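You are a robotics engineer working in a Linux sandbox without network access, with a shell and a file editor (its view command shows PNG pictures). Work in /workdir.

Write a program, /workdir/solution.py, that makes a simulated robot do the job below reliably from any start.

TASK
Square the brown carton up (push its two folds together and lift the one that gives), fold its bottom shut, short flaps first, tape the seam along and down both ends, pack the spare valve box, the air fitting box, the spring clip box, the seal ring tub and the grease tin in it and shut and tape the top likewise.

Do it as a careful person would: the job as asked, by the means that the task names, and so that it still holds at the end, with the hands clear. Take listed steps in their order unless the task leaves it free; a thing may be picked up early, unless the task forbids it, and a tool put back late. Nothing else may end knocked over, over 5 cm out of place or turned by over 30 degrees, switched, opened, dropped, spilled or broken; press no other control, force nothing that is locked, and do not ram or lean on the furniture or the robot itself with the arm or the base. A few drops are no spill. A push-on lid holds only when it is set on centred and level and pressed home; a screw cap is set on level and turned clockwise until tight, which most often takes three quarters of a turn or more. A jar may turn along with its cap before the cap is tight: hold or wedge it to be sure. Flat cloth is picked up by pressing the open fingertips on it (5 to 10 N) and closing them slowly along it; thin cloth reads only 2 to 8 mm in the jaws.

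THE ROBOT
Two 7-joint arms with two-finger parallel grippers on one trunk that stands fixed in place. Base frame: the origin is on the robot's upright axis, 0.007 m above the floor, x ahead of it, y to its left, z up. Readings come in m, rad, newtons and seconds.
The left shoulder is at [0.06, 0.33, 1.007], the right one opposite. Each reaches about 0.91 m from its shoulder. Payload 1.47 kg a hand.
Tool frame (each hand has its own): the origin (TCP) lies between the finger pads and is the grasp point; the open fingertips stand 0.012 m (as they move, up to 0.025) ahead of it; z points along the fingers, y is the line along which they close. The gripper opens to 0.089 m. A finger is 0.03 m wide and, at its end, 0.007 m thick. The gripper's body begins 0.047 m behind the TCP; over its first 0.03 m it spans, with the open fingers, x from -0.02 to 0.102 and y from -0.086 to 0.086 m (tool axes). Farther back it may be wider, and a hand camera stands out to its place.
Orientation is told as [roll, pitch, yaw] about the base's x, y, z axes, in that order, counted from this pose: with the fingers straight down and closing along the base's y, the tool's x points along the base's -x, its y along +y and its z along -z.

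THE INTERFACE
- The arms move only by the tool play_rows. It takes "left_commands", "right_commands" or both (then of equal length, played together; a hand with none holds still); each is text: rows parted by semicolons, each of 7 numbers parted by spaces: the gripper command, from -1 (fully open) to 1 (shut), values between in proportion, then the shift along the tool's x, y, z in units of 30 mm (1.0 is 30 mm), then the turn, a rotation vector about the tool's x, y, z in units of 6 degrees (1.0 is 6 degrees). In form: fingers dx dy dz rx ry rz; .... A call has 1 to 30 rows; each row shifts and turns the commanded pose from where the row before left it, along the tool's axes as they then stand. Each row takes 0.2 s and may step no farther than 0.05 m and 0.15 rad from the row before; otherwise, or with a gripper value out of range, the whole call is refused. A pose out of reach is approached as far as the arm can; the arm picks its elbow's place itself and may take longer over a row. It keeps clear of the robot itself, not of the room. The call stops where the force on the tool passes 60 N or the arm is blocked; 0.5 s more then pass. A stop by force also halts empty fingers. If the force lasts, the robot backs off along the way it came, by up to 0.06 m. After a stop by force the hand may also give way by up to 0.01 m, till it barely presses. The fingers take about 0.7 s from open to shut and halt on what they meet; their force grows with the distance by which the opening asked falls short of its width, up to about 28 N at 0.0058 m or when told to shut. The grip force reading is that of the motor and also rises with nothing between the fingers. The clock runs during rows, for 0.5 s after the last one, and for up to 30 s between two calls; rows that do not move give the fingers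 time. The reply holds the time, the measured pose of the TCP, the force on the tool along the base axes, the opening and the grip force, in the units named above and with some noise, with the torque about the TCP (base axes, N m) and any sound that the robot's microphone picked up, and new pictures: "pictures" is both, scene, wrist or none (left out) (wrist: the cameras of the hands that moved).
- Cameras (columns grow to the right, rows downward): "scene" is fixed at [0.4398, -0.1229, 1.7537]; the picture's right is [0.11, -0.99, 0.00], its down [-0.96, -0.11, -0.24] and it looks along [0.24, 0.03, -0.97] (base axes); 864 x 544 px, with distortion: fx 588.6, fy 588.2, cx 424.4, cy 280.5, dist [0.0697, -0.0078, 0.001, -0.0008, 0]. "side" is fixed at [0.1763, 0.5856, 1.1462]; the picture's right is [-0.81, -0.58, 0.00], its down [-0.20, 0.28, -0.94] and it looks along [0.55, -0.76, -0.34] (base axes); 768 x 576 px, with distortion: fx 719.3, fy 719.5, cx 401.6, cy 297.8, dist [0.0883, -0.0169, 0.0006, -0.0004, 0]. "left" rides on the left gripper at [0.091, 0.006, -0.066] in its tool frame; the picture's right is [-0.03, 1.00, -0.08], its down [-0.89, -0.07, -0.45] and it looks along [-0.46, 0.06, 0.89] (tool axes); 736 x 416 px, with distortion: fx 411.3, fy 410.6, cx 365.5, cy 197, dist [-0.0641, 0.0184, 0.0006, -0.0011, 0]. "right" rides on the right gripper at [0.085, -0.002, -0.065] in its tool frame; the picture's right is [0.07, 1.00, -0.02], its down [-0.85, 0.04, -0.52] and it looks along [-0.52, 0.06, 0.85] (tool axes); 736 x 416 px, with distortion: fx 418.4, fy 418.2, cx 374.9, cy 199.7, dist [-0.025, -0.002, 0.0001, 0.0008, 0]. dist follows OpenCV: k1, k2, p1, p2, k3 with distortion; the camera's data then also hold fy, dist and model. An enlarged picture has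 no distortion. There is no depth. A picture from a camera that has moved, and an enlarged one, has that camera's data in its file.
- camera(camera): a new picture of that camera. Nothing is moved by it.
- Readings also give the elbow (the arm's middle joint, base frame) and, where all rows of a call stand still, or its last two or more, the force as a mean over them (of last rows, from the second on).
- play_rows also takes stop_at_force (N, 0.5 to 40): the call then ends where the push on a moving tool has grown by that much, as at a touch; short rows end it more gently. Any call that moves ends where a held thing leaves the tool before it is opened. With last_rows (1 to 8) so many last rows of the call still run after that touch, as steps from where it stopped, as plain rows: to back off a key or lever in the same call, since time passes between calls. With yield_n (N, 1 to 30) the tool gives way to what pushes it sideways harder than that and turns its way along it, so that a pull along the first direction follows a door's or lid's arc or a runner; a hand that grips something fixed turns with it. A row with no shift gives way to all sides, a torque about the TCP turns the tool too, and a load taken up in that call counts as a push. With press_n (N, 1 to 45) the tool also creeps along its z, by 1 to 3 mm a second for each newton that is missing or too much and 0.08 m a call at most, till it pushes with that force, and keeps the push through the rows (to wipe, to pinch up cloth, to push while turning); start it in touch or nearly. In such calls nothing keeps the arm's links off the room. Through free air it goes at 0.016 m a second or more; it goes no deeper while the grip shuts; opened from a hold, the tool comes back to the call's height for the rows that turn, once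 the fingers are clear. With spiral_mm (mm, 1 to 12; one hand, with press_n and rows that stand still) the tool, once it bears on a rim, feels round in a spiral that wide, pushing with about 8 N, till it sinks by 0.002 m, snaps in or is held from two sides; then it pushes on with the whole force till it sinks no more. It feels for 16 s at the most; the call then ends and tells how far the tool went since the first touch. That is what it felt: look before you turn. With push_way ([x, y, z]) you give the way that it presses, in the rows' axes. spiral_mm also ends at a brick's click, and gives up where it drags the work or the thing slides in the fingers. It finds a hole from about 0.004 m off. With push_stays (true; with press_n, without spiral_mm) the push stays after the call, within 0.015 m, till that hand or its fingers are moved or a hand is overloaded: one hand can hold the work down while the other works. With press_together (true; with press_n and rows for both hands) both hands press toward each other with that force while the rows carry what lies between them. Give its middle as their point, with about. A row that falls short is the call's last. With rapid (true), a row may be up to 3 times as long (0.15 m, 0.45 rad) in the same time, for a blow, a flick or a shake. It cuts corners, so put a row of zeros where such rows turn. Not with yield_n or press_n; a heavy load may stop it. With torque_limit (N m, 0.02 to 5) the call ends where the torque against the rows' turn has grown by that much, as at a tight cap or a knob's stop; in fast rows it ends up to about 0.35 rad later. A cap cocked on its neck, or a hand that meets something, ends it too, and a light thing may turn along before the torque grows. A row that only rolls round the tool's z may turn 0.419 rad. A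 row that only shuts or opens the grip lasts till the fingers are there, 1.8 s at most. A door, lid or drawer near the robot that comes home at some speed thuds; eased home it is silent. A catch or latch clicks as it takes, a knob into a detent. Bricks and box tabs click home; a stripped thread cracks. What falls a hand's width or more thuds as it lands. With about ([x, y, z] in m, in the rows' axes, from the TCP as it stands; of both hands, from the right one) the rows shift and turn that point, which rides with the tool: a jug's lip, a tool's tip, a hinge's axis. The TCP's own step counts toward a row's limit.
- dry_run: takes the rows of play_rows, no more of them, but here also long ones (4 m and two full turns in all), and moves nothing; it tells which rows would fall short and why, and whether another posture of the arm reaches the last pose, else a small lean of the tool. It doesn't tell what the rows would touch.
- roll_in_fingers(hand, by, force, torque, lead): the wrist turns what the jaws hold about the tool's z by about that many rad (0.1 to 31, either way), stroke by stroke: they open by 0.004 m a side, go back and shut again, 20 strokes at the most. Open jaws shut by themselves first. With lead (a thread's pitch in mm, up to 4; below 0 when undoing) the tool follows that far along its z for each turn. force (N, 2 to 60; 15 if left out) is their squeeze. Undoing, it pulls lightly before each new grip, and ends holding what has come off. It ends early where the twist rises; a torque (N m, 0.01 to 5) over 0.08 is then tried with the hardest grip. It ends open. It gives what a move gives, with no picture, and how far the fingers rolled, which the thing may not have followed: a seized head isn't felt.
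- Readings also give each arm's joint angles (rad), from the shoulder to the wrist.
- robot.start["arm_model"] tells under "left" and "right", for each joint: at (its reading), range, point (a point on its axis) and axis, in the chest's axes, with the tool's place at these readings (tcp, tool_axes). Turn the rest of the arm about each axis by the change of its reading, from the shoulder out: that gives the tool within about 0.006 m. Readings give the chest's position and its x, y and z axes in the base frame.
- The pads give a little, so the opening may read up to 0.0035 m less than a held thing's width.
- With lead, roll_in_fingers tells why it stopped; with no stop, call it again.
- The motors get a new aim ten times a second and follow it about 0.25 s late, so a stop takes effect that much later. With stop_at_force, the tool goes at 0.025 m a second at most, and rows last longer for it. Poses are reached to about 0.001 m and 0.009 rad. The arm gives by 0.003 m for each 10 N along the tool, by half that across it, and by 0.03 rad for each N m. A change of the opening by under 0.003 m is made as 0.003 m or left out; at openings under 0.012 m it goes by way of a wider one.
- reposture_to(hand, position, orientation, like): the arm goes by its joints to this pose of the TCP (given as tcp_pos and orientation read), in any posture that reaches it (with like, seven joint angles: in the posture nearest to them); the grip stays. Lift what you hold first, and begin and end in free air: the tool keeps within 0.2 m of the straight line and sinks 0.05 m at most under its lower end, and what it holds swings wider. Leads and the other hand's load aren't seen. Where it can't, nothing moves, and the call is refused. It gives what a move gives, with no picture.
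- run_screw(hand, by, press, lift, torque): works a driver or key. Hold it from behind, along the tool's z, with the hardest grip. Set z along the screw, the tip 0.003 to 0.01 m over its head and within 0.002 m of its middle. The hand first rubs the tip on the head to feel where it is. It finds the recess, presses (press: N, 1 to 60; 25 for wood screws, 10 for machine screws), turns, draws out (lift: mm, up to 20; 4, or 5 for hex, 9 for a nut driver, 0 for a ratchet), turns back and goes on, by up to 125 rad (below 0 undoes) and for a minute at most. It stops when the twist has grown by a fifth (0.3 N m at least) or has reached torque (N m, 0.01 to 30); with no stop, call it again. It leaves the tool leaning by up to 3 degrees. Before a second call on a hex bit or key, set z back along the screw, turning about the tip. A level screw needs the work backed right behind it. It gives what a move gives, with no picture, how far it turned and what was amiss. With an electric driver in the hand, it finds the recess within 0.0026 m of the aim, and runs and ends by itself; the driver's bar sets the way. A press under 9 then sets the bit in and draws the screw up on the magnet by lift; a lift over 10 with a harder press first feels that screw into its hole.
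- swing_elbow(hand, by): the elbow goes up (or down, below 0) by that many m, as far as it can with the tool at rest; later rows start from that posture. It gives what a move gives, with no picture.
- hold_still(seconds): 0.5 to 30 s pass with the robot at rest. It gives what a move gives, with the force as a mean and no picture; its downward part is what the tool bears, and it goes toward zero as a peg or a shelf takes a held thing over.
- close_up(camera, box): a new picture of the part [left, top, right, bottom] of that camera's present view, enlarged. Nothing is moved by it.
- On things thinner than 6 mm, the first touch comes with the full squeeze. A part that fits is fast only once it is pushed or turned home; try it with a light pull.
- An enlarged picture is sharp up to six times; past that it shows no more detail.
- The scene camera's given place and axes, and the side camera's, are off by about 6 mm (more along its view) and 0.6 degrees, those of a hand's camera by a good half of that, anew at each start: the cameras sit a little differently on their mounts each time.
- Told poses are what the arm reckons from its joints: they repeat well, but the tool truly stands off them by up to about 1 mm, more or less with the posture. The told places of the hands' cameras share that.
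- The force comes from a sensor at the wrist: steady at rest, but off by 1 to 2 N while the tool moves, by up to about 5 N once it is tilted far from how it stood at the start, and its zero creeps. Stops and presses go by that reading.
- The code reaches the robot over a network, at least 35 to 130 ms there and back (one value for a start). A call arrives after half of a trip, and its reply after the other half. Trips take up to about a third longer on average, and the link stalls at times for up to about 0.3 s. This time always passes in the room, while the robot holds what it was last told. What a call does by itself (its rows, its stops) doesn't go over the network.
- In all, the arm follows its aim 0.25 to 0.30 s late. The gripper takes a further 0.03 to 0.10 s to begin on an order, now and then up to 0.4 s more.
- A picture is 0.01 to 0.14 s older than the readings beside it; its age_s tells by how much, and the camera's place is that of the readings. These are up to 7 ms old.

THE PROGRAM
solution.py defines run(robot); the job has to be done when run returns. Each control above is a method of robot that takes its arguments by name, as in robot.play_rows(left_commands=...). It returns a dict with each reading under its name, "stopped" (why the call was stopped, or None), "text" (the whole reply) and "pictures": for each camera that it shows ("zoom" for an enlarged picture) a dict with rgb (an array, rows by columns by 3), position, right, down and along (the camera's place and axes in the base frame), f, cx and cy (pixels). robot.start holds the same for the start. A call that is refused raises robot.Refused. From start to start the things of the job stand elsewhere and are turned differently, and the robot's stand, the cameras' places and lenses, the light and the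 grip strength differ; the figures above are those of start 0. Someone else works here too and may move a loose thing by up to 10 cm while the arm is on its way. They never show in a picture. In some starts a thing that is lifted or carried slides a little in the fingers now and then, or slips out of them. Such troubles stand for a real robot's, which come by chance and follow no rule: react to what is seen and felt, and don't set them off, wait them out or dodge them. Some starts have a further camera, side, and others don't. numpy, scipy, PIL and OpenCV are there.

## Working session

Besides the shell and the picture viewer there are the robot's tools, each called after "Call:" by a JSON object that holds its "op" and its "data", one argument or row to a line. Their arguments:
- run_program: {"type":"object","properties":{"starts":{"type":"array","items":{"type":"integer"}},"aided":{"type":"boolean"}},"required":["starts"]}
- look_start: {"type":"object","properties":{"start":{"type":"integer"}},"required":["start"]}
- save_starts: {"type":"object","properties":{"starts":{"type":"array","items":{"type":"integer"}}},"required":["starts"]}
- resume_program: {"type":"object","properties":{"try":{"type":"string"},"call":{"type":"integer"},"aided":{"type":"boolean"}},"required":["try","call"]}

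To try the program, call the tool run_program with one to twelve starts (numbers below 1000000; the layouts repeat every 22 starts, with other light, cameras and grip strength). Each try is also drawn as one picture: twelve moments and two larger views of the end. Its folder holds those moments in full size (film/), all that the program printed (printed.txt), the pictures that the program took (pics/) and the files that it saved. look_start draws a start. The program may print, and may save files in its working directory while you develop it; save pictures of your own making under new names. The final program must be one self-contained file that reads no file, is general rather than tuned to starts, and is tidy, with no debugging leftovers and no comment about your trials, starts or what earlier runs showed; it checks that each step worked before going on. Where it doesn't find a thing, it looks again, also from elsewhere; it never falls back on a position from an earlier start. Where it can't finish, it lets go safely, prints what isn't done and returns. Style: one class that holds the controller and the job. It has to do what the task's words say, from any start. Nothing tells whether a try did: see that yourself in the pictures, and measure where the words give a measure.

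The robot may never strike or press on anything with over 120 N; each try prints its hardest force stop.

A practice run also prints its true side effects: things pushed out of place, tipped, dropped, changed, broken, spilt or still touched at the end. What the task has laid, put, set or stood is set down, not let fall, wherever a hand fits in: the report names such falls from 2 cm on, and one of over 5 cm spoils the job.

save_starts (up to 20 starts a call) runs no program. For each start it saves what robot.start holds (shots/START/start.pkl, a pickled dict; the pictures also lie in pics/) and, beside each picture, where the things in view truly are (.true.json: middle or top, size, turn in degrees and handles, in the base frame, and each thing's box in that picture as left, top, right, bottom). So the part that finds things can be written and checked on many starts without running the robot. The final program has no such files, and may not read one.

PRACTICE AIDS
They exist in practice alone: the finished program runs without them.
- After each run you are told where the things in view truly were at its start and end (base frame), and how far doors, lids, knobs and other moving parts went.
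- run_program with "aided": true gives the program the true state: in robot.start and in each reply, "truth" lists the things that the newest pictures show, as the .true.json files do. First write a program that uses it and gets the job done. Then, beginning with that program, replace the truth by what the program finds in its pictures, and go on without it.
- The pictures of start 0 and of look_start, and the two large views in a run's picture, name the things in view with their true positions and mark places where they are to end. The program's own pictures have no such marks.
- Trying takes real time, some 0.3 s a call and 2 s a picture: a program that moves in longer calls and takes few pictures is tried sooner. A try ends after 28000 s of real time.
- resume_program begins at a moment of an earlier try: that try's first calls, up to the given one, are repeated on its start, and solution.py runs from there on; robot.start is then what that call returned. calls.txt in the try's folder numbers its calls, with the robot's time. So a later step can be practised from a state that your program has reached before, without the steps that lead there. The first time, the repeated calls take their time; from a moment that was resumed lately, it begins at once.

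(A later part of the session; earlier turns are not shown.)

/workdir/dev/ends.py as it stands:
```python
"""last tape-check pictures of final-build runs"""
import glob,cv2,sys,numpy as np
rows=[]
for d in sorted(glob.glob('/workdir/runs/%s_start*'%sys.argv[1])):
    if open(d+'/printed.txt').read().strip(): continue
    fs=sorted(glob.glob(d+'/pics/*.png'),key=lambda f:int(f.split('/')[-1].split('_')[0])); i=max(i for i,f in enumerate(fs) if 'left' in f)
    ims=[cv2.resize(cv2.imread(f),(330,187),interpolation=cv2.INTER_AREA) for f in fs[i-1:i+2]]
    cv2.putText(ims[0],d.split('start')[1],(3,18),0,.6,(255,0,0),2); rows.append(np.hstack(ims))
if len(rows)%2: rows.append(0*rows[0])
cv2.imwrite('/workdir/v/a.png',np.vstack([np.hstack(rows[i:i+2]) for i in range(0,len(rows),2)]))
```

View /workdir/v/a.png

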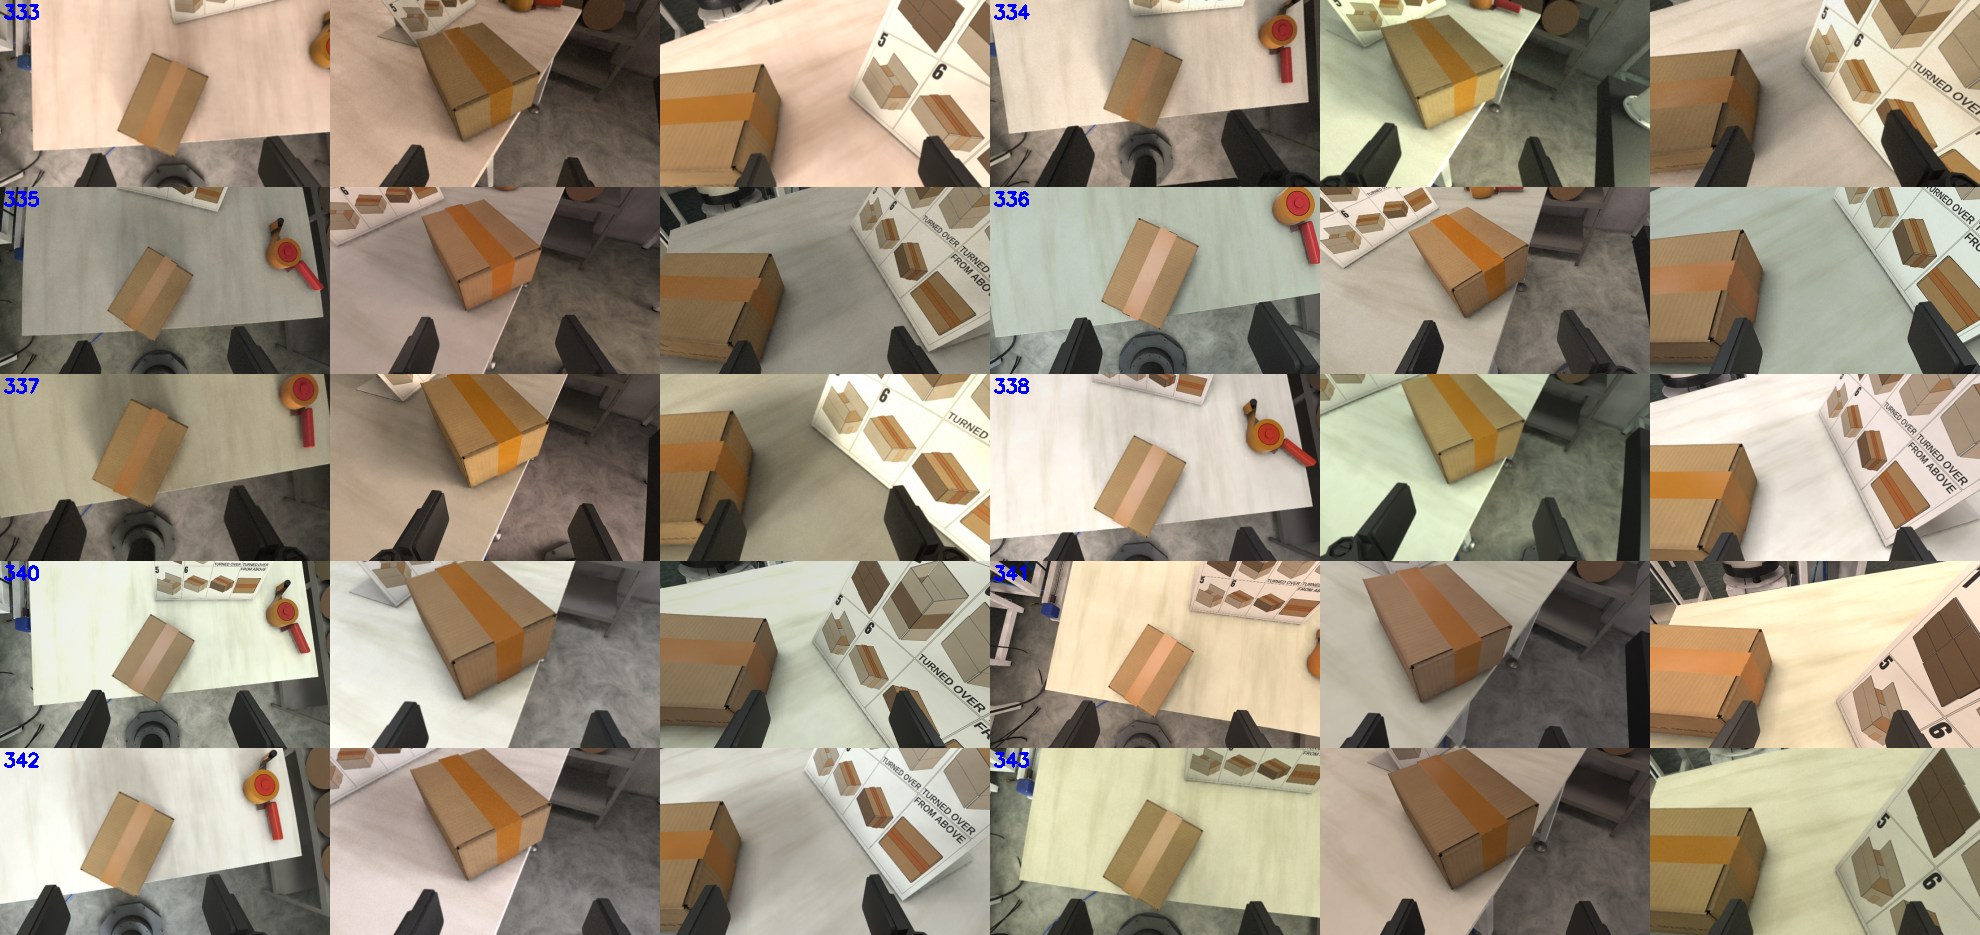

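Call:
{"op": "run_program", "data": {
  "starts": [344,345,346,347,348,349,350,351,352,353,354]
}}

```text
start 344: the program ran to its end; ended at 993 s after 522 calls; force stops 0; side effects: none; picture: runs/088_start344/film.png
truly, at the start (base frame, m): spare valve box middle [0.827, -0.103, 0.776], turned -111.0 degrees; brown carton inside top [0.572, -0.267, 0.846], turned -94.0 degrees; air fitting box middle [0.658, -0.043, 0.774], turned -81.0 degrees; spring clip box middle [0.836, 0.005, 0.772], turned -39.0 degrees; seal ring tub middle [0.527, -0.009, 0.779], turned 26.0 degrees; grease tin middle [0.591, 0.156, 0.773], turned 148.0 degrees; brown carton left bottom flap middle [0.53, -0.229, 0.767], turned to 0.0 degrees (shut 90.0, open 0.0); brown carton front bottom flap middle [0.523, -0.264, 0.76], turned to 0.0 degrees (shut 90.0, open 0.0); brown carton back bottom flap middle [0.51, -0.433, 0.769], turned to 0.0 degrees (shut 90.0, open 0.0); brown carton left wall middle [0.62, -0.236, 0.767], turned to 2.0 degrees (shut 90.0, open 0.0); brown carton right bottom flap middle [0.511, -0.468, 0.763], turned to -0.0 degrees (shut 90.0, open 0.0); brown carton back wall middle [0.604, -0.44, 0.769], turned to 178.0 degrees (shut 90.0, open 0.0)
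truly, at the end (base frame, m): brown carton middle [0.663, -0.022, 0.81], turned -29.0 degrees; spare valve box middle [0.537, -0.124, 0.783], turned -29.0 degrees; brown carton inside top [0.621, -0.098, 0.766], turned -29.0 degrees; air fitting box middle [0.683, -0.104, 0.781], turned 9.0 degrees; spring clip box middle [0.632, -0.176, 0.779], turned -26.0 degrees; seal ring tub middle [0.608, -0.087, 0.785], turned 74.0 degrees; grease tin middle [0.568, -0.037, 0.78], turned 98.0 degrees
truly, parts that move: brown carton left bottom flap turns from 90 (shut) to 0 (open) degrees: 0 at the start, 0 to 97.8 on the way, 89.7 at the end; brown carton front bottom flap turns from 90 (shut) to 0 (open) degrees: 0 at the start, -0.1 to 90.3 on the way, 90 at the end; brown carton back bottom flap turns from 90 (shut) to 0 (open) degrees: 0 at the start, 0 to 90.3 on the way, 90 at the end; brown carton left wall turns from 90 (shut) to 0 (open) degrees: 2 at the start, 2 to 103.5 on the way, 89.6 at the end; brown carton right bottom flap turns from 90 (shut) to 0 (open) degrees: -0 at the start, -0 to 96.3 on the way, 89.7 at the end; brown carton back wall turns from 90 (shut) to 0 (open) degrees: 178 at the start, 45 to 178 on the way, 90.4 at the end; brown carton right wall turns from 90 (shut) to 0 (open) degrees: 2 at the start, 2 to 135 on the way, 89.6 at the end; brown carton right top flap turns from 90 (shut) to 0 (open) degrees: -0 at the start, -0 to 96.4 on the way, 90 at the end

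start 345: the program ran to its end; ended at 934 s after 503 calls; force stops 0; side effects: none; picture: runs/088_start345/film.png
truly, at the start (base frame, m): brown carton middle [0.695, -0.15, 0.766], turned -95.0 degrees; spare valve box middle [0.619, 0.266, 0.783], turned -74.0 degrees; brown carton inside top [0.65, -0.146, 0.852], turned -95.0 degrees; air fitting box middle [0.541, 0.183, 0.781], turned 19.0 degrees; spring clip box middle [0.651, 0.119, 0.779], turned -48.0 degrees; seal ring tub middle [0.549, 0.089, 0.784], turned 90.0 degrees; grease tin middle [0.818, 0.246, 0.78], turned 179.0 degrees; brown carton front bottom flap middle [0.601, -0.142, 0.766], turned to -0.0 degrees (shut 90.0, open 0.0); brown carton left bottom flap middle [0.608, -0.107, 0.773], turned to 0.0 degrees (shut 90.0, open 0.0); brown carton back bottom flap middle [0.587, -0.311, 0.775], turned to 0.0 degrees (shut 90.0, open 0.0); brown carton right bottom flap middle [0.588, -0.346, 0.769], turned to -0.0 degrees (shut 90.0, open 0.0); brown carton left wall middle [0.698, -0.115, 0.773], turned to 2.0 degrees (shut 90.0, open 0.0); brown carton back wall middle [0.68, -0.319, 0.775], turned to 178.0 degrees (shut 90.0, open 0.0); brown carton left top flap middle [0.787, -0.122, 0.773], turned to 0.0 degrees (shut 90.0, open 0.0); brown carton front top flap middle [0.788, -0.158, 0.766], turned to -0.0 degrees (shut 90.0, open 0.0)
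truly, at the end (base frame, m): brown carton middle [0.697, 0.017, 0.816], turned -29.0 degrees; spare valve box middle [0.572, -0.084, 0.79], turned -29.0 degrees; brown carton inside top [0.655, -0.059, 0.772], turned -29.0 degrees; air fitting box middle [0.715, -0.062, 0.788], turned 10.0 degrees; spring clip box middle [0.667, -0.134, 0.786], turned -26.0 degrees; seal ring tub middle [0.638, -0.047, 0.789], turned 165.0 degrees; grease tin middle [0.602, 0.001, 0.788], turned 116.0 degrees
truly, parts that move: brown carton front bottom flap turns from 90 (shut) to 0 (open) degrees: -0 at the start, -0.1 to 90.3 on the way, 90 at the end; brown carton left bottom flap turns from 90 (shut) to 0 (open) degrees: 0 at the start, 0 to 98 on the way, 89.7 at the end; brown carton back bottom flap turns from 90 (shut) to 0 (open) degrees: 0 at the start, 0 to 90.3 on the way, 90 at the end; brown carton right bottom flap turns from 90 (shut) to 0 (open) degrees: -0 at the start, -0.1 to 96.7 on the way, 89.7 at the end; brown carton left wall turns from 90 (shut) to 0 (open) degrees: 2 at the start, 2 to 135 on the way, 90.8 at the end; brown carton back wall turns from 90 (shut) to 0 (open) degrees: 178 at the start, 45 to 178 on the way, 89.2 at the end; brown carton left top flap turns from 90 (shut) to 0 (open) degrees: 0 at the start, 0 to 98.3 on the way, 90 at the end; brown carton front top flap turns from 90 (shut) to 0 (open) degrees: -0 at the start, -0 to 90.3 on the way, 90.3 at the end

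start 346: the program ran to its end; ended at 981 s after 535 calls; force stops 0; side effects: none; picture: runs/088_start346/film.png
truly, at the start (base frame, m): brown carton middle [0.65, -0.215, 0.768], turned -99.0 degrees; spare valve box middle [0.695, -0.022, 0.784], turned -60.0 degrees; brown carton inside top [0.606, -0.208, 0.855], turned -99.0 degrees; air fitting box middle [0.644, 0.098, 0.782], turned -106.0 degrees; spring clip box middle [0.57, -0.013, 0.781], turned -172.0 degrees; seal ring tub middle [0.802, -0.025, 0.787], turned -97.0 degrees; grease tin middle [0.829, 0.146, 0.784], turned -102.0 degrees; brown carton back bottom flap middle [0.53, -0.368, 0.778], turned to 0.0 degrees (shut 90.0, open 0.0); brown carton right bottom flap middle [0.528, -0.403, 0.771], turned to -0.0 degrees (shut 90.0, open 0.0); brown carton front bottom flap middle [0.558, -0.2, 0.768], turned to 0.0 degrees (shut 90.0, open 0.0); brown carton back wall middle [0.622, -0.383, 0.778], turned to 178.0 degrees (shut 90.0, open 0.0); brown carton left bottom flap middle [0.567, -0.166, 0.775], turned to 0.0 degrees (shut 90.0, open 0.0); brown carton left wall middle [0.656, -0.181, 0.775], turned to 2.0 degrees (shut 90.0, open 0.0); brown carton back top flap middle [0.715, -0.398, 0.778], turned to 0.0 degrees (shut 90.0, open 0.0); brown carton front top flap middle [0.743, -0.231, 0.768], turned to 0.0 degrees (shut 90.0, open 0.0); brown carton left top flap middle [0.745, -0.195, 0.775], turned to 0.0 degrees (shut 90.0, open 0.0)
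truly, at the end (base frame, m): brown carton middle [0.689, 0.009, 0.819], turned -29.0 degrees; spare valve box middle [0.566, -0.095, 0.791], turned -28.0 degrees; brown carton inside top [0.647, -0.067, 0.774], turned -29.0 degrees; air fitting box middle [0.709, -0.069, 0.789], turned 10.0 degrees; spring clip box middle [0.659, -0.142, 0.788], turned 155.0 degrees; seal ring tub middle [0.633, -0.056, 0.793], turned -59.0 degrees; grease tin middle [0.597, -0.01, 0.791], turned -157.0 degrees
truly, parts that move: brown carton back bottom flap turns from 90 (shut) to 0 (open) degrees: 0 at the start, 0 to 90.3 on the way, 90 at the end; brown carton right bottom flap turns from 90 (shut) to 0 (open) degrees: -0 at the start, -0 to 96.5 on the way, 89.7 at the end; brown carton front bottom flap turns from 90 (shut) to 0 (open) degrees: 0 at the start, 0 to 90.3 on the way, 90 at the end; brown carton back wall turns from 90 (shut) to 0 (open) degrees: 178 at the start, 45 to 178 on the way, 89.7 at the end; brown carton left bottom flap turns from 90 (shut) to 0 (open) degrees: 0 at the start, 0 to 98.7 on the way, 89.7 at the end; brown carton left wall turns from 90 (shut) to 0 (open) degrees: 2 at the start, 2 to 135 on the way, 90.3 at the end; brown carton back top flap turns from 90 (shut) to 0 (open) degrees: 0 at the start, -0.3 to 90.3 on the way, 90.2 at the end; brown carton front top flap turns from 90 (shut) to 0 (open) degrees: 0 at the start, -1.1 to 90.3 on the way, 90.3 at the end

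start 347: the program ran to its end; ended at 938 s after 491 calls; force stops 0; side effects: none; picture: runs/088_start347/film.png
truly, at the start (base frame, m): brown carton middle [0.634, -0.149, 0.754], turned -82.0 degrees; spare valve box middle [0.877, 0.168, 0.771], turned 166.0 degrees; brown carton inside top [0.59, -0.155, 0.841], turned -82.0 degrees; air fitting box middle [0.695, 0.201, 0.769], turned 160.0 degrees; spring clip box middle [0.766, 0.058, 0.767], turned -122.0 degrees; seal ring tub middle [0.581, 0.172, 0.773], turned -144.0 degrees; grease tin middle [0.591, 0.039, 0.768], turned 158.0 degrees; brown carton left bottom flap middle [0.54, -0.127, 0.761], turned to 0.0 degrees (shut 90.0, open 0.0); brown carton front bottom flap middle [0.541, -0.162, 0.754], turned to 0.0 degrees (shut 90.0, open 0.0); brown carton back bottom flap middle [0.564, -0.33, 0.764], turned to 0.0 degrees (shut 90.0, open 0.0); brown carton left wall middle [0.629, -0.115, 0.761], turned to 2.0 degrees (shut 90.0, open 0.0); brown carton back wall middle [0.657, -0.318, 0.764], turned to 178.0 degrees (shut 90.0, open 0.0); brown carton left top flap middle [0.718, -0.103, 0.761], turned to 0.0 degrees (shut 90.0, open 0.0); brown carton front top flap middle [0.727, -0.137, 0.754], turned to 0.0 degrees (shut 90.0, open 0.0); brown carton back top flap middle [0.75, -0.305, 0.764], turned to 0.0 degrees (shut 90.0, open 0.0)
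truly, at the end (base frame, m): brown carton middle [0.712, 0.024, 0.804], turned -33.0 degrees; spare valve box middle [0.58, -0.068, 0.778], turned 147.0 degrees; brown carton inside top [0.664, -0.049, 0.76], turned -33.0 degrees; air fitting box middle [0.725, -0.058, 0.776], turned -175.0 degrees; spring clip box middle [0.672, -0.125, 0.774], turned 150.0 degrees; seal ring tub middle [0.65, -0.038, 0.778], turned -118.0 degrees; grease tin middle [0.616, 0.015, 0.775], turned 114.0 degrees
truly, parts that move: brown carton left bottom flap turns from 90 (shut) to 0 (open) degrees: 0 at the start, 0 to 97.3 on the way, 89.7 at the end; brown carton front bottom flap turns from 90 (shut) to 0 (open) degrees: 0 at the start, -0.2 to 90.3 on the way, 90 at the end; brown carton back bottom flap turns from 90 (shut) to 0 (open) degrees: 0 at the start, 0 to 90.3 on the way, 90 at the end; brown carton left wall turns from 90 (shut) to 0 (open) degrees: 2 at the start, 2 to 135 on the way, 90.2 at the end; brown carton back wall turns from 90 (shut) to 0 (open) degrees: 178 at the start, 45 to 178 on the way, 89.8 at the end; brown carton left top flap turns from 90 (shut) to 0 (open) degrees: 0 at the start, 0 to 97 on the way, 90 at the end; brown carton front top flap turns from 90 (shut) to 0 (open) degrees: 0 at the start, -1 to 90.3 on the way, 90.3 at the end; brown carton back top flap turns from 90 (shut) to 0 (open) degrees: 0 at the start, -0.1 to 90.3 on the way, 90.2 at the end

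start 348: the program ran to its end; ended at 929 s after 484 calls; force stops 0; side effects: none; picture: runs/088_start348/film.png
truly, at the start (base frame, m): brown carton middle [0.652, -0.19, 0.768], turned -106.0 degrees; spare valve box middle [0.539, 0.107, 0.786], turned -127.0 degrees; brown carton inside top [0.609, -0.177, 0.855], turned -106.0 degrees; air fitting box middle [0.623, 0.179, 0.784], turned -42.0 degrees; spring clip box middle [0.688, 0.011, 0.782], turned -163.0 degrees; seal ring tub middle [0.759, 0.164, 0.787], turned 33.0 degrees; grease tin middle [0.661, 0.091, 0.782], turned -179.0 degrees; brown carton back bottom flap middle [0.514, -0.326, 0.778], turned to 0.0 degrees (shut 90.0, open 0.0); brown carton front bottom flap middle [0.562, -0.163, 0.768], turned to 0.0 degrees (shut 90.0, open 0.0); brown carton left bottom flap middle [0.575, -0.131, 0.775], turned to 0.0 degrees (shut 90.0, open 0.0); brown carton right bottom flap middle [0.507, -0.361, 0.771], turned to -0.0 degrees (shut 90.0, open 0.0); brown carton back wall middle [0.604, -0.353, 0.778], turned to 178.0 degrees (shut 90.0, open 0.0); brown carton left wall middle [0.661, -0.156, 0.775], turned to 2.0 degrees (shut 90.0, open 0.0); brown carton right wall middle [0.594, -0.387, 0.771], turned to 2.0 degrees (shut 90.0, open 0.0); brown carton back top flap middle [0.694, -0.379, 0.778], turned to 0.0 degrees (shut 90.0, open 0.0); brown carton front top flap middle [0.742, -0.216, 0.768], turned to 0.0 degrees (shut 90.0, open 0.0)
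truly, at the end (base frame, m): brown carton middle [0.666, -0.013, 0.819], turned -28.0 degrees; spare valve box middle [0.544, -0.116, 0.793], turned 152.0 degrees; brown carton inside top [0.625, -0.09, 0.774], turned -28.0 degrees; air fitting box middle [0.685, -0.092, 0.791], turned 11.0 degrees; spring clip box middle [0.637, -0.163, 0.789], turned 155.0 degrees; seal ring tub middle [0.609, -0.078, 0.793], turned 61.0 degrees; grease tin middle [0.57, -0.031, 0.789], turned 135.0 degrees
truly, parts that move: brown carton back bottom flap turns from 90 (shut) to 0 (open) degrees: 0 at the start, 0 to 90.3 on the way, 90 at the end; brown carton front bottom flap turns from 90 (shut) to 0 (open) degrees: 0 at the start, 0 to 90.3 on the way, 90 at the end; brown carton left bottom flap turns from 90 (shut) to 0 (open) degrees: 0 at the start, 0 to 98.1 on the way, 89.7 at the end; brown carton right bottom flap turns from 90 (shut) to 0 (open) degrees: -0 at the start, -0 to 96.7 on the way, 89.7 at the end; brown carton back wall turns from 90 (shut) to 0 (open) degrees: 178 at the start, 45 to 178 on the way, 88.7 at the end; brown carton left wall turns from 90 (shut) to 0 (open) degrees: 2 at the start, 2 to 135 on the way, 91.3 at the end; brown carton right wall turns from 90 (shut) to 0 (open) degrees: 2 at the start, 2 to 135 on the way, 91.3 at the end; brown carton back top flap turns from 90 (shut) to 0 (open) degrees: 0 at the start, -0.2 to 90.3 on the way, 90.2 at the end

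start 349: the program ran to its end; ended at 943 s after 498 calls; force stops 0; side effects: none; picture: runs/088_start349/film.png
truly, at the start (base frame, m): brown carton middle [0.682, -0.193, 0.764], turned -80.0 degrees; spare valve box middle [0.714, 0.118, 0.78], turned 176.0 degrees; brown carton inside top [0.639, -0.201, 0.851], turned -80.0 degrees; air fitting box middle [0.825, 0.074, 0.778], turned -5.0 degrees; spring clip box middle [0.603, 0.19, 0.776], turned 164.0 degrees; seal ring tub middle [0.546, 0.092, 0.783], turned -87.0 degrees; grease tin middle [0.714, 0.199, 0.777], turned 174.0 degrees; brown carton left bottom flap middle [0.588, -0.175, 0.771], turned to 0.0 degrees (shut 90.0, open 0.0); brown carton front bottom flap middle [0.59, -0.21, 0.764], turned to 0.0 degrees (shut 90.0, open 0.0); brown carton back bottom flap middle [0.621, -0.377, 0.774], turned to 0.0 degrees (shut 90.0, open 0.0); brown carton left wall middle [0.676, -0.158, 0.771], turned to 2.0 degrees (shut 90.0, open 0.0); brown carton right bottom flap middle [0.631, -0.411, 0.767], turned to -0.0 degrees (shut 90.0, open 0.0); brown carton back wall middle [0.713, -0.36, 0.774], turned to 178.0 degrees (shut 90.0, open 0.0); brown carton right wall middle [0.719, -0.395, 0.767], turned to 2.0 degrees (shut 90.0, open 0.0); brown carton left top flap middle [0.765, -0.142, 0.771], turned to 0.0 degrees (shut 90.0, open 0.0)
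truly, at the end (base frame, m): brown carton middle [0.694, 0.023, 0.814], turned -30.0 degrees; spare valve box middle [0.566, -0.076, 0.787], turned 150.0 degrees; brown carton inside top [0.65, -0.052, 0.77], turned -30.0 degrees; air fitting box middle [0.712, -0.054, 0.785], turned 8.0 degrees; spring clip box middle [0.661, -0.127, 0.783], turned 153.0 degrees; seal ring tub middle [0.637, -0.041, 0.788], turned -48.0 degrees; grease tin middle [0.6, 0.011, 0.784], turned 40.0 degrees
truly, parts that move: brown carton left bottom flap turns from 90 (shut) to 0 (open) degrees: 0 at the start, 0 to 97.5 on the way, 89.7 at the end; brown carton front bottom flap turns from 90 (shut) to 0 (open) degrees: 0 at the start, -0.2 to 90.3 on the way, 90 at the end; brown carton back bottom flap turns from 90 (shut) to 0 (open) degrees: 0 at the start, -0.2 to 90.3 on the way, 90 at the end; brown carton left wall turns from 90 (shut) to 0 (open) degrees: 2 at the start, 2 to 108.6 on the way, 90 at the end; brown carton right bottom flap turns from 90 (shut) to 0 (open) degrees: -0 at the start, -0.1 to 95.9 on the way, 89.7 at the end; brown carton back wall turns from 90 (shut) to 0 (open) degrees: 178 at the start, 45.3 to 178 on the way, 90 at the end; brown carton right wall turns from 90 (shut) to 0 (open) degrees: 2 at the start, 2 to 134.7 on the way, 90 at the end; brown carton left top flap turns from 90 (shut) to 0 (open) degrees: 0 at the start, 0 to 99 on the way, 90 at the end

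start 350: the program ran to its end; ended at 917 s after 477 calls; force stops 0; side effects: none; picture: runs/088_start350/film.png
truly, at the start (base frame, m): brown carton middle [0.661, -0.097, 0.752], turned -77.0 degrees; spare valve box middle [0.495, 0.186, 0.768], turned 83.0 degrees; brown carton inside top [0.618, -0.107, 0.839], turned -77.0 degrees; air fitting box middle [0.606, 0.253, 0.766], turned 95.0 degrees; spring clip box middle [0.829, 0.031, 0.764], turned -156.0 degrees; seal ring tub middle [0.801, 0.139, 0.771], turned 74.0 degrees; grease tin middle [0.59, 0.105, 0.767], turned 146.0 degrees; brown carton back bottom flap middle [0.609, -0.283, 0.762], turned to 0.0 degrees (shut 90.0, open 0.0); brown carton front bottom flap middle [0.57, -0.118, 0.752], turned to -0.0 degrees (shut 90.0, open 0.0); brown carton right bottom flap middle [0.621, -0.317, 0.755], turned to -0.0 degrees (shut 90.0, open 0.0); brown carton left bottom flap middle [0.565, -0.083, 0.759], turned to 0.0 degrees (shut 90.0, open 0.0); brown carton back wall middle [0.7, -0.262, 0.762], turned to 178.0 degrees (shut 90.0, open 0.0); brown carton left wall middle [0.653, -0.062, 0.759], turned to 2.0 degrees (shut 90.0, open 0.0); brown carton right wall middle [0.708, -0.296, 0.755], turned to 2.0 degrees (shut 90.0, open 0.0)
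truly, at the end (base frame, m): brown carton middle [0.673, -0.017, 0.802], turned -29.0 degrees; spare valve box middle [0.547, -0.119, 0.775], turned 151.0 degrees; brown carton inside top [0.631, -0.093, 0.758], turned -29.0 degrees; air fitting box middle [0.693, -0.097, 0.773], turned -170.0 degrees; spring clip box middle [0.641, -0.168, 0.771], turned 154.0 degrees; seal ring tub middle [0.615, -0.082, 0.776], turned 100.0 degrees; grease tin middle [0.578, -0.035, 0.774], turned 100.0 degrees
truly, parts that move: brown carton back bottom flap turns from 90 (shut) to 0 (open) degrees: 0 at the start, 0 to 90.3 on the way, 90 at the end; brown carton front bottom flap turns from 90 (shut) to 0 (open) degrees: -0 at the start, -0.1 to 90.3 on the way, 90 at the end; brown carton right bottom flap turns from 90 (shut) to 0 (open) degrees: -0 at the start, -0 to 97.3 on the way, 89.7 at the end; brown carton left bottom flap turns from 90 (shut) to 0 (open) degrees: 0 at the start, 0 to 98.8 on the way, 89.7 at the end; brown carton back wall turns from 90 (shut) to 0 (open) degrees: 178 at the start, 45 to 178 on the way, 89.3 at the end; brown carton left wall turns from 90 (shut) to 0 (open) degrees: 2 at the start, 2 to 109.5 on the way, 90.7 at the end; brown carton right wall turns from 90 (shut) to 0 (open) degrees: 2 at the start, 2 to 135 on the way, 90.7 at the end; brown carton right top flap turns from 90 (shut) to 0 (open) degrees: -0 at the start, -0 to 97.7 on the way, 90 at the end

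start 351: the program ran to its end; ended at 885 s after 480 calls; force stops 0; side effects: none; picture: runs/088_start351/film.png
truly, at the start (base frame, m): brown carton middle [0.648, -0.148, 0.768], turned -73.0 degrees; spare valve box middle [0.602, 0.223, 0.784], turned -33.0 degrees; brown carton inside top [0.606, -0.161, 0.855], turned -73.0 degrees; air fitting box middle [0.606, 0.088, 0.782], turned -83.0 degrees; spring clip box middle [0.729, 0.058, 0.78], turned 135.0 degrees; seal ring tub middle [0.723, 0.229, 0.787], turned 143.0 degrees; grease tin middle [0.773, 0.165, 0.783], turned -178.0 degrees; brown carton left bottom flap middle [0.552, -0.141, 0.775], turned to 0.0 degrees (shut 90.0, open 0.0); brown carton front bottom flap middle [0.559, -0.175, 0.768], turned to 0.0 degrees (shut 90.0, open 0.0); brown carton left wall middle [0.638, -0.115, 0.775], turned to 2.0 degrees (shut 90.0, open 0.0); brown carton back bottom flap middle [0.607, -0.338, 0.778], turned to 0.0 degrees (shut 90.0, open 0.0); brown carton right bottom flap middle [0.621, -0.371, 0.771], turned to -0.0 degrees (shut 90.0, open 0.0); brown carton left top flap middle [0.725, -0.089, 0.775], turned to 0.0 degrees (shut 90.0, open 0.0); brown carton back wall middle [0.697, -0.311, 0.778], turned to 178.0 degrees (shut 90.0, open 0.0); brown carton front top flap middle [0.738, -0.122, 0.768], turned to 0.0 degrees (shut 90.0, open 0.0); brown carton right wall middle [0.707, -0.345, 0.771], turned to 2.0 degrees (shut 90.0, open 0.0)
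truly, at the end (base frame, m): brown carton middle [0.669, -0.017, 0.819], turned -30.0 degrees; spare valve box middle [0.542, -0.117, 0.791], turned -30.0 degrees; brown carton inside top [0.626, -0.092, 0.774], turned -30.0 degrees; air fitting box middle [0.687, -0.095, 0.789], turned 9.0 degrees; spring clip box middle [0.633, -0.166, 0.788], turned 153.0 degrees; seal ring tub middle [0.611, -0.079, 0.793], turned 149.0 degrees; grease tin middle [0.573, -0.033, 0.791], turned 124.0 degrees
truly, parts that move: brown carton left bottom flap turns from 90 (shut) to 0 (open) degrees: 0 at the start, 0 to 98.6 on the way, 89.7 at the end; brown carton front bottom flap turns from 90 (shut) to 0 (open) degrees: 0 at the start, -0.1 to 90.3 on the way, 90 at the end; brown carton left wall turns from 90 (shut) to 0 (open) degrees: 2 at the start, 2 to 109.5 on the way, 90.7 at the end; brown carton back bottom flap turns from 90 (shut) to 0 (open) degrees: 0 at the start, 0 to 90.3 on the way, 90 at the end; brown carton right bottom flap turns from 90 (shut) to 0 (open) degrees: -0 at the start, -0 to 96.7 on the way, 89.7 at the end; brown carton left top flap turns from 90 (shut) to 0 (open) degrees: 0 at the start, 0 to 97.3 on the way, 90 at the end; brown carton back wall turns from 90 (shut) to 0 (open) degrees: 178 at the start, 45 to 178 on the way, 89.3 at the end; brown carton front top flap turns from 90 (shut) to 0 (open) degrees: 0 at the start, -0.3 to 90.3 on the way, 90.3 at the end

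start 352: the program ran to its end; ended at 914 s after 479 calls; force stops 0; side effects: none; picture: runs/088_start352/film.png
truly, at the start (base frame, m): brown carton middle [0.663, -0.14, 0.755], turned -93.0 degrees; spare valve box middle [0.867, 0.066, 0.772], turned 9.0 degrees; brown carton inside top [0.618, -0.138, 0.841], turned -93.0 degrees; air fitting box middle [0.684, 0.23, 0.77], turned -161.0 degrees; spring clip box middle [0.73, 0.094, 0.768], turned 33.0 degrees; seal ring tub middle [0.617, 0.053, 0.773], turned -44.0 degrees; grease tin middle [0.535, 0.214, 0.769], turned -116.0 degrees; brown carton back bottom flap middle [0.56, -0.305, 0.764], turned to 0.0 degrees (shut 90.0, open 0.0); brown carton back wall middle [0.654, -0.31, 0.764], turned to 178.0 degrees (shut 90.0, open 0.0); brown carton right bottom flap middle [0.562, -0.34, 0.758], turned to -0.0 degrees (shut 90.0, open 0.0); brown carton front bottom flap middle [0.569, -0.135, 0.755], turned to 0.0 degrees (shut 90.0, open 0.0); brown carton left bottom flap middle [0.575, -0.1, 0.761], turned to 0.0 degrees (shut 90.0, open 0.0); brown carton right wall middle [0.652, -0.345, 0.758], turned to 2.0 degrees (shut 90.0, open 0.0); brown carton left wall middle [0.664, -0.105, 0.761], turned to 2.0 degrees (shut 90.0, open 0.0); brown carton back top flap middle [0.747, -0.315, 0.764], turned to 0.0 degrees (shut 90.0, open 0.0); brown carton right top flap middle [0.742, -0.35, 0.758], turned to -0.0 degrees (shut 90.0, open 0.0)
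truly, at the end (base frame, m): brown carton middle [0.665, -0.023, 0.805], turned -29.0 degrees; spare valve box middle [0.54, -0.124, 0.779], turned -29.0 degrees; brown carton inside top [0.622, -0.099, 0.761], turned -29.0 degrees; air fitting box middle [0.682, -0.103, 0.777], turned -170.0 degrees; spring clip box middle [0.632, -0.173, 0.775], turned -25.0 degrees; seal ring tub middle [0.605, -0.089, 0.779], turned -5.0 degrees; grease tin middle [0.569, -0.04, 0.776], turned -171.0 degrees
truly, parts that move: brown carton back bottom flap turns from 90 (shut) to 0 (open) degrees: 0 at the start, 0 to 90.3 on the way, 90 at the end; brown carton back wall turns from 90 (shut) to 0 (open) degrees: 178 at the start, 45 to 178 on the way, 89.7 at the end; brown carton right bottom flap turns from 90 (shut) to 0 (open) degrees: -0 at the start, -0 to 96 on the way, 89.7 at the end; brown carton front bottom flap turns from 90 (shut) to 0 (open) degrees: 0 at the start, -0.1 to 90.3 on the way, 90 at the end; brown carton left bottom flap turns from 90 (shut) to 0 (open) degrees: 0 at the start, 0 to 97.7 on the way, 89.7 at the end; brown carton right wall turns from 90 (shut) to 0 (open) degrees: 2 at the start, 2 to 135 on the way, 90.3 at the end; brown carton left wall turns from 90 (shut) to 0 (open) degrees: 2 at the start, 2 to 109.8 on the way, 90.3 at the end; brown carton back top flap turns from 90 (shut) to 0 (open) degrees: 0 at the start, 0 to 90.3 on the way, 90.2 at the end

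start 353: the program ran to its end; ended at 1406 s after 752 calls; force stops 0; side effects: none; picture: runs/088_start353/film.png
truly, at the start (base frame, m): brown carton middle [0.677, -0.207, 0.77], turned -86.0 degrees; spare valve box middle [0.874, 0.18, 0.786], turned -32.0 degrees; brown carton inside top [0.632, -0.21, 0.857], turned -86.0 degrees; air fitting box middle [0.596, 0.119, 0.784], turned 115.0 degrees; spring clip box middle [0.73, 0.128, 0.783], turned -167.0 degrees; seal ring tub middle [0.687, 0.294, 0.789], turned 78.0 degrees; grease tin middle [0.593, 0.012, 0.785], turned 86.0 degrees; brown carton left bottom flap middle [0.585, -0.178, 0.777], turned to 0.0 degrees (shut 90.0, open 0.0); brown carton front bottom flap middle [0.583, -0.213, 0.77], turned to -0.0 degrees (shut 90.0, open 0.0); brown carton left wall middle [0.674, -0.172, 0.777], turned to 2.0 degrees (shut 90.0, open 0.0); brown carton back bottom flap middle [0.595, -0.382, 0.78], turned to 0.0 degrees (shut 90.0, open 0.0); brown carton right bottom flap middle [0.601, -0.417, 0.773], turned to -0.0 degrees (shut 90.0, open 0.0); brown carton back wall middle [0.688, -0.376, 0.78], turned to 178.0 degrees (shut 90.0, open 0.0); brown carton left top flap middle [0.764, -0.165, 0.777], turned to 0.0 degrees (shut 90.0, open 0.0); brown carton front top flap middle [0.77, -0.2, 0.77], turned to -0.0 degrees (shut 90.0, open 0.0); brown carton right wall middle [0.691, -0.411, 0.773], turned to 2.0 degrees (shut 90.0, open 0.0)
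truly, at the end (base frame, m): brown carton middle [0.712, 0.023, 0.821], turned -33.0 degrees; spare valve box middle [0.581, -0.071, 0.793], turned -33.0 degrees; brown carton inside top [0.665, -0.049, 0.776], turned -33.0 degrees; air fitting box middle [0.728, -0.058, 0.791], turned -174.0 degrees; spring clip box middle [0.671, -0.125, 0.79], turned 150.0 degrees; seal ring tub middle [0.65, -0.037, 0.795], turned 94.0 degrees; grease tin middle [0.617, 0.016, 0.792], turned 49.0 degrees
truly, parts that move: brown carton left bottom flap turns from 90 (shut) to 0 (open) degrees: 0 at the start, 0 to 98.5 on the way, 89.7 at the end; brown carton front bottom flap turns from 90 (shut) to 0 (open) degrees: -0 at the start, -0 to 90.3 on the way, 90 at the end; brown carton left wall turns from 90 (shut) to 0 (open) degrees: 2 at the start, 2 to 103.3 on the way, 90.1 at the end; brown carton back bottom flap turns from 90 (shut) to 0 (open) degrees: 0 at the start, -0.2 to 90.3 on the way, 90 at the end; brown carton right bottom flap turns from 90 (shut) to 0 (open) degrees: -0 at the start, -0 to 97 on the way, 89.7 at the end; brown carton back wall turns from 90 (shut) to 0 (open) degrees: 178 at the start, 45 to 178 on the way, 89.9 at the end; brown carton left top flap turns from 90 (shut) to 0 (open) degrees: 0 at the start, 0 to 98 on the way, 90 at the end; brown carton front top flap turns from 90 (shut) to 0 (open) degrees: -0 at the start, -1.1 to 90.3 on the way, 90.3 at the end

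start 354: the program ran to its end; ended at 938 s after 512 calls; force stops 0; side effects: none; picture: runs/088_start354/film.png
truly, at the start (base frame, m): brown carton middle [0.66, -0.237, 0.765], turned -94.0 degrees; spare valve box middle [0.551, 0.01, 0.783], turned -131.0 degrees; brown carton inside top [0.615, -0.234, 0.852], turned -94.0 degrees; air fitting box middle [0.663, -0.015, 0.781], turned -88.0 degrees; spring clip box middle [0.615, 0.2, 0.779], turned 6.0 degrees; seal ring tub middle [0.836, -0.066, 0.783], turned -170.0 degrees; grease tin middle [0.792, 0.031, 0.78], turned 94.0 degrees; brown carton back bottom flap middle [0.555, -0.4, 0.775], turned to 0.0 degrees (shut 90.0, open 0.0); brown carton front bottom flap middle [0.566, -0.23, 0.765], turned to -0.0 degrees (shut 90.0, open 0.0); brown carton left bottom flap middle [0.573, -0.196, 0.772], turned to 0.0 degrees (shut 90.0, open 0.0); brown carton right bottom flap middle [0.556, -0.435, 0.768], turned to -0.0 degrees (shut 90.0, open 0.0); brown carton back wall middle [0.648, -0.406, 0.775], turned to 178.0 degrees (shut 90.0, open 0.0); brown carton left wall middle [0.662, -0.202, 0.772], turned to 2.0 degrees (shut 90.0, open 0.0); brown carton right wall middle [0.646, -0.442, 0.768], turned to 2.0 degrees (shut 90.0, open 0.0)
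truly, at the end (base frame, m): brown carton middle [0.659, -0.022, 0.816], turned -30.0 degrees; spare valve box middle [0.533, -0.12, 0.79], turned 150.0 degrees; brown carton inside top [0.615, -0.096, 0.771], turned -30.0 degrees; air fitting box middle [0.677, -0.102, 0.788], turned 8.0 degrees; spring clip box middle [0.625, -0.171, 0.786], turned -27.0 degrees; seal ring tub middle [0.6, -0.086, 0.788], turned -85.0 degrees; grease tin middle [0.563, -0.036, 0.787], turned 45.0 degrees
truly, parts that move: brown carton back bottom flap turns from 90 (shut) to 0 (open) degrees: 0 at the start, 0 to 90.3 on the way, 90 at the end; brown carton front bottom flap turns from 90 (shut) to 0 (open) degrees: -0 at the start, -0.1 to 90.3 on the way, 90 at the end; brown carton left bottom flap turns from 90 (shut) to 0 (open) degrees: 0 at the start, 0 to 97.6 on the way, 89.7 at the end; brown carton right bottom flap turns from 90 (shut) to 0 (open) degrees: -0 at the start, -0 to 96 on the way, 89.7 at the end; brown carton back wall turns from 90 (shut) to 0 (open) degrees: 178 at the start, 45.4 to 178 on the way, 89.6 at the end; brown carton left wall turns from 90 (shut) to 0 (open) degrees: 2 at the start, 2 to 110 on the way, 90.4 at the end; brown carton right wall turns from 90 (shut) to 0 (open) degrees: 2 at the start, 2 to 134.6 on the way, 90.4 at the end; brown carton right top flap turns from 90 (shut) to 0 (open) degrees: -0 at the start, -0 to 95.9 on the way, 90 at the end
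```

```bash
cd /workdir; cat runs/088*/printed.txt; python3 dev/ends.py 088; python3 - <<'E'
import glob,cv2,numpy as np
fs=sorted(glob.glob('/workdir/runs/088_start353/pics/*.png'),key=lambda f:int(f.split('/')[-1].split('_')[0]))
fs=[f for f in fs if 'right' in f][12:]; print(len(fs))
ims=[]
for f in fs:
    im=cv2.resize(cv2.imread(f),(200,113),interpolation=cv2.INTER_AREA); cv2.putText(im,f.split('/')[-1].split('_')[0],(2,14),0,.5,(255,0,0),2); ims.append(im)
ims+=[0*ims[0]]*(-len(ims)%10)
cv2.imwrite('/workdir/v/b.png',np.vstack([np.hstack(ims[i:i+10]) for i in range(0,len(ims),10)]))
E
```

```text
60
```

View /workdir/v/a.png

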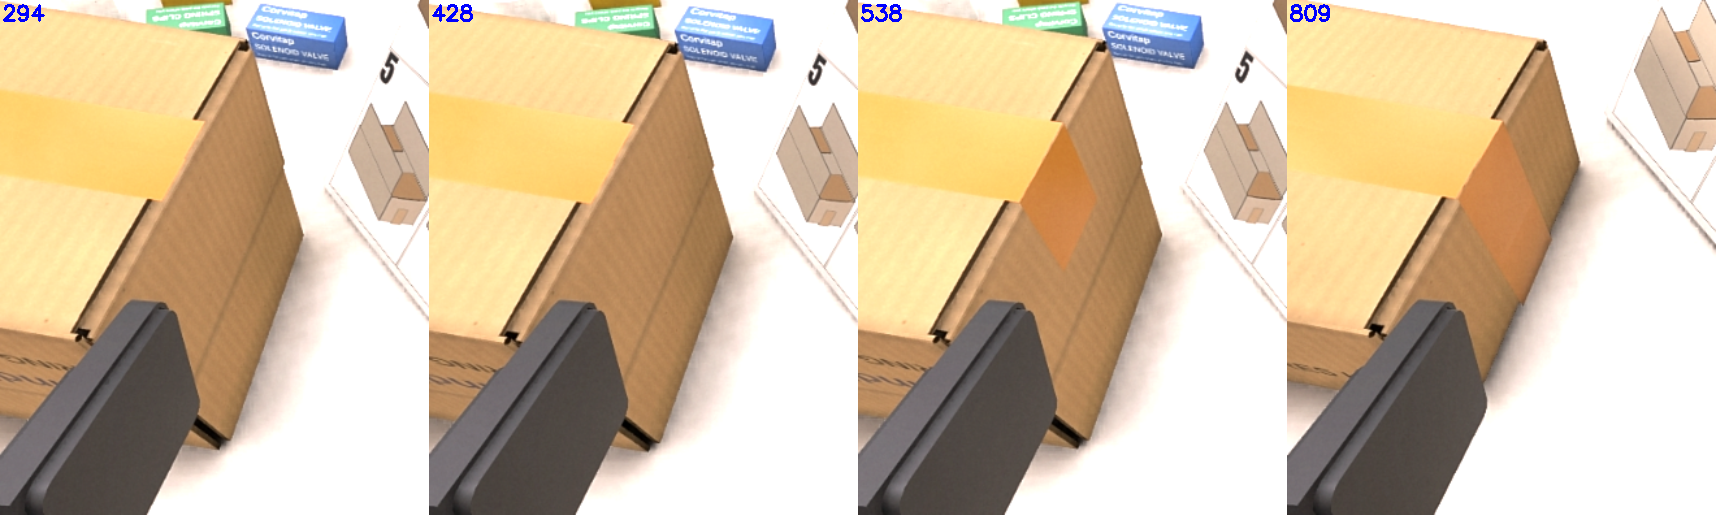

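View /workdir/v/b.png

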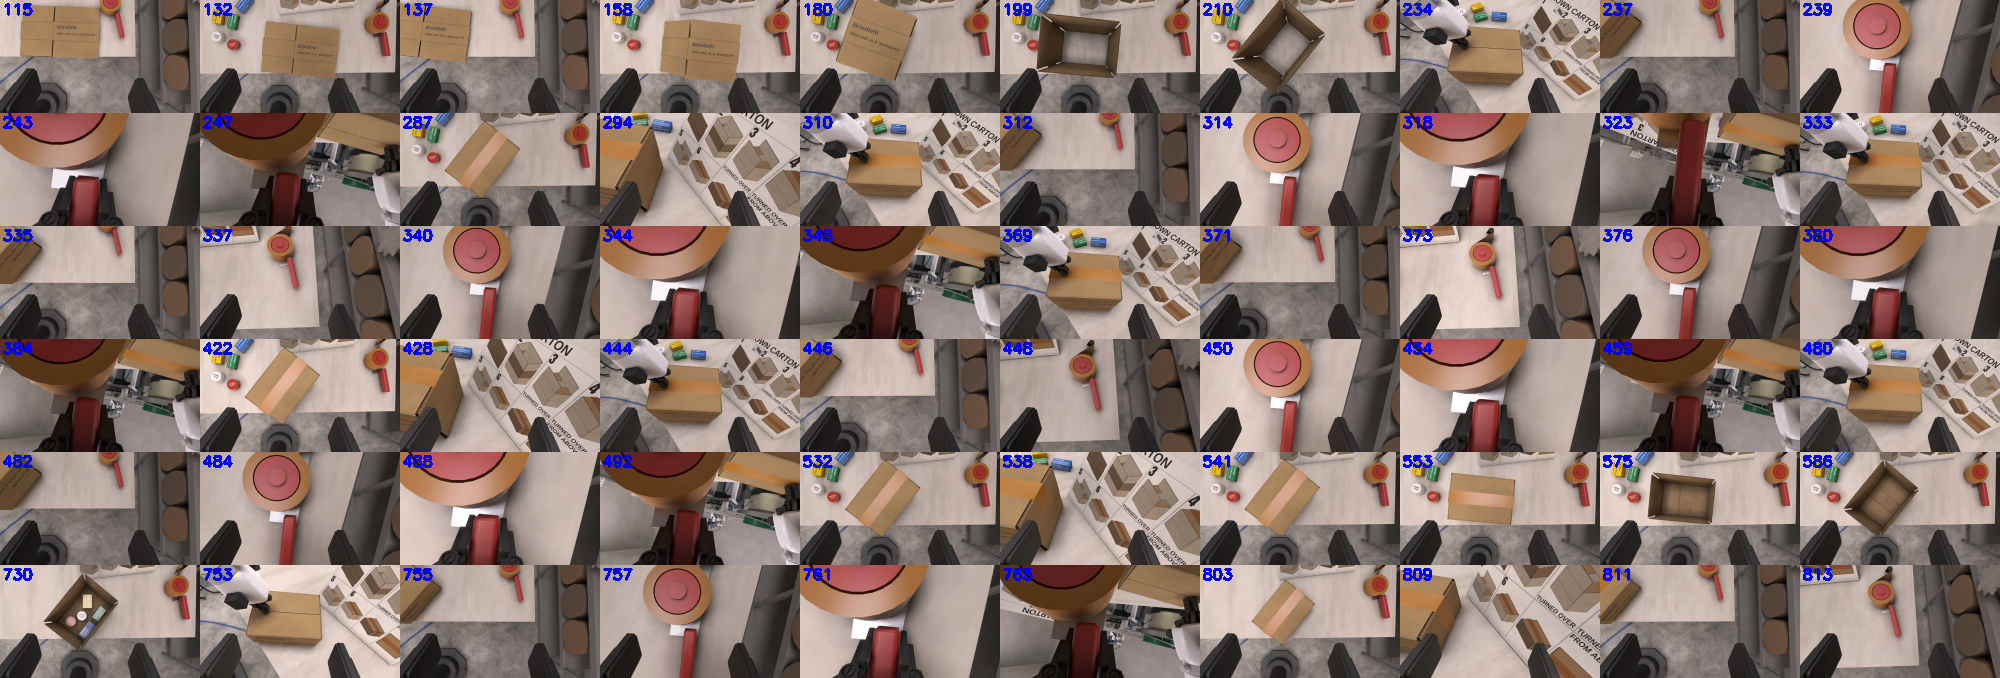

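```bash
cd /workdir && python3 - <<'E'
import cv2,numpy as np
ims=[]
for n in (294,428,538,809):
    im=cv2.imread('/workdir/runs/088_start353/pics/%d_right.png'%n)[20:416,0:330]
    im=np.clip(im*1.7,0,255).astype(np.uint8); im=cv2.resize(im,None,fx=1.3,fy=1.3); cv2.putText(im,str(n),(2,20),0,.7,(255,0,0),2); ims.append(im)
cv2.imwrite('/workdir/v/a.png',np.hstack(ims))
E
grep -h "tape " runs/08[3-6]*/log.txt | head -8; grep -l "tape False" runs/*/log.txt
```

```text
  262 tape True [0.30 0.37 0.45 0.47 0.46 0.48 0.43 0.41 0.35 0.26 0.22 0.18]
  266 tape True [0.88 0.87 0.86]
  269 tape True [0.40 0.29 0.27]
  515 tape True [0.32 0.39 0.42 0.45 0.42 0.43 0.39 0.34 0.29 0.26 0.21 0.16]
  519 tape True [0.91 0.89 0.88]
  522 tape True [0.33 0.32 0.29]
  246 tape True [0.16 0.22 0.27 0.27 0.24 0.25 0.22 0.19 0.13 0.10 0.12 0.20]
  250 tape True [0.85 0.82 0.82]
runs/049_start112/log.txt
runs/049_start116/log.txt
runs/049_start120/log.txt
runs/049_start124/log.txt
runs/050_start128/log.txt
runs/057_start147/log.txt
runs/060_start160/log.txt
runs/076_start203/log.txt
runs/078_start247/log.txt
runs/079_start225/log.txt
runs/080_start139/log.txt
```

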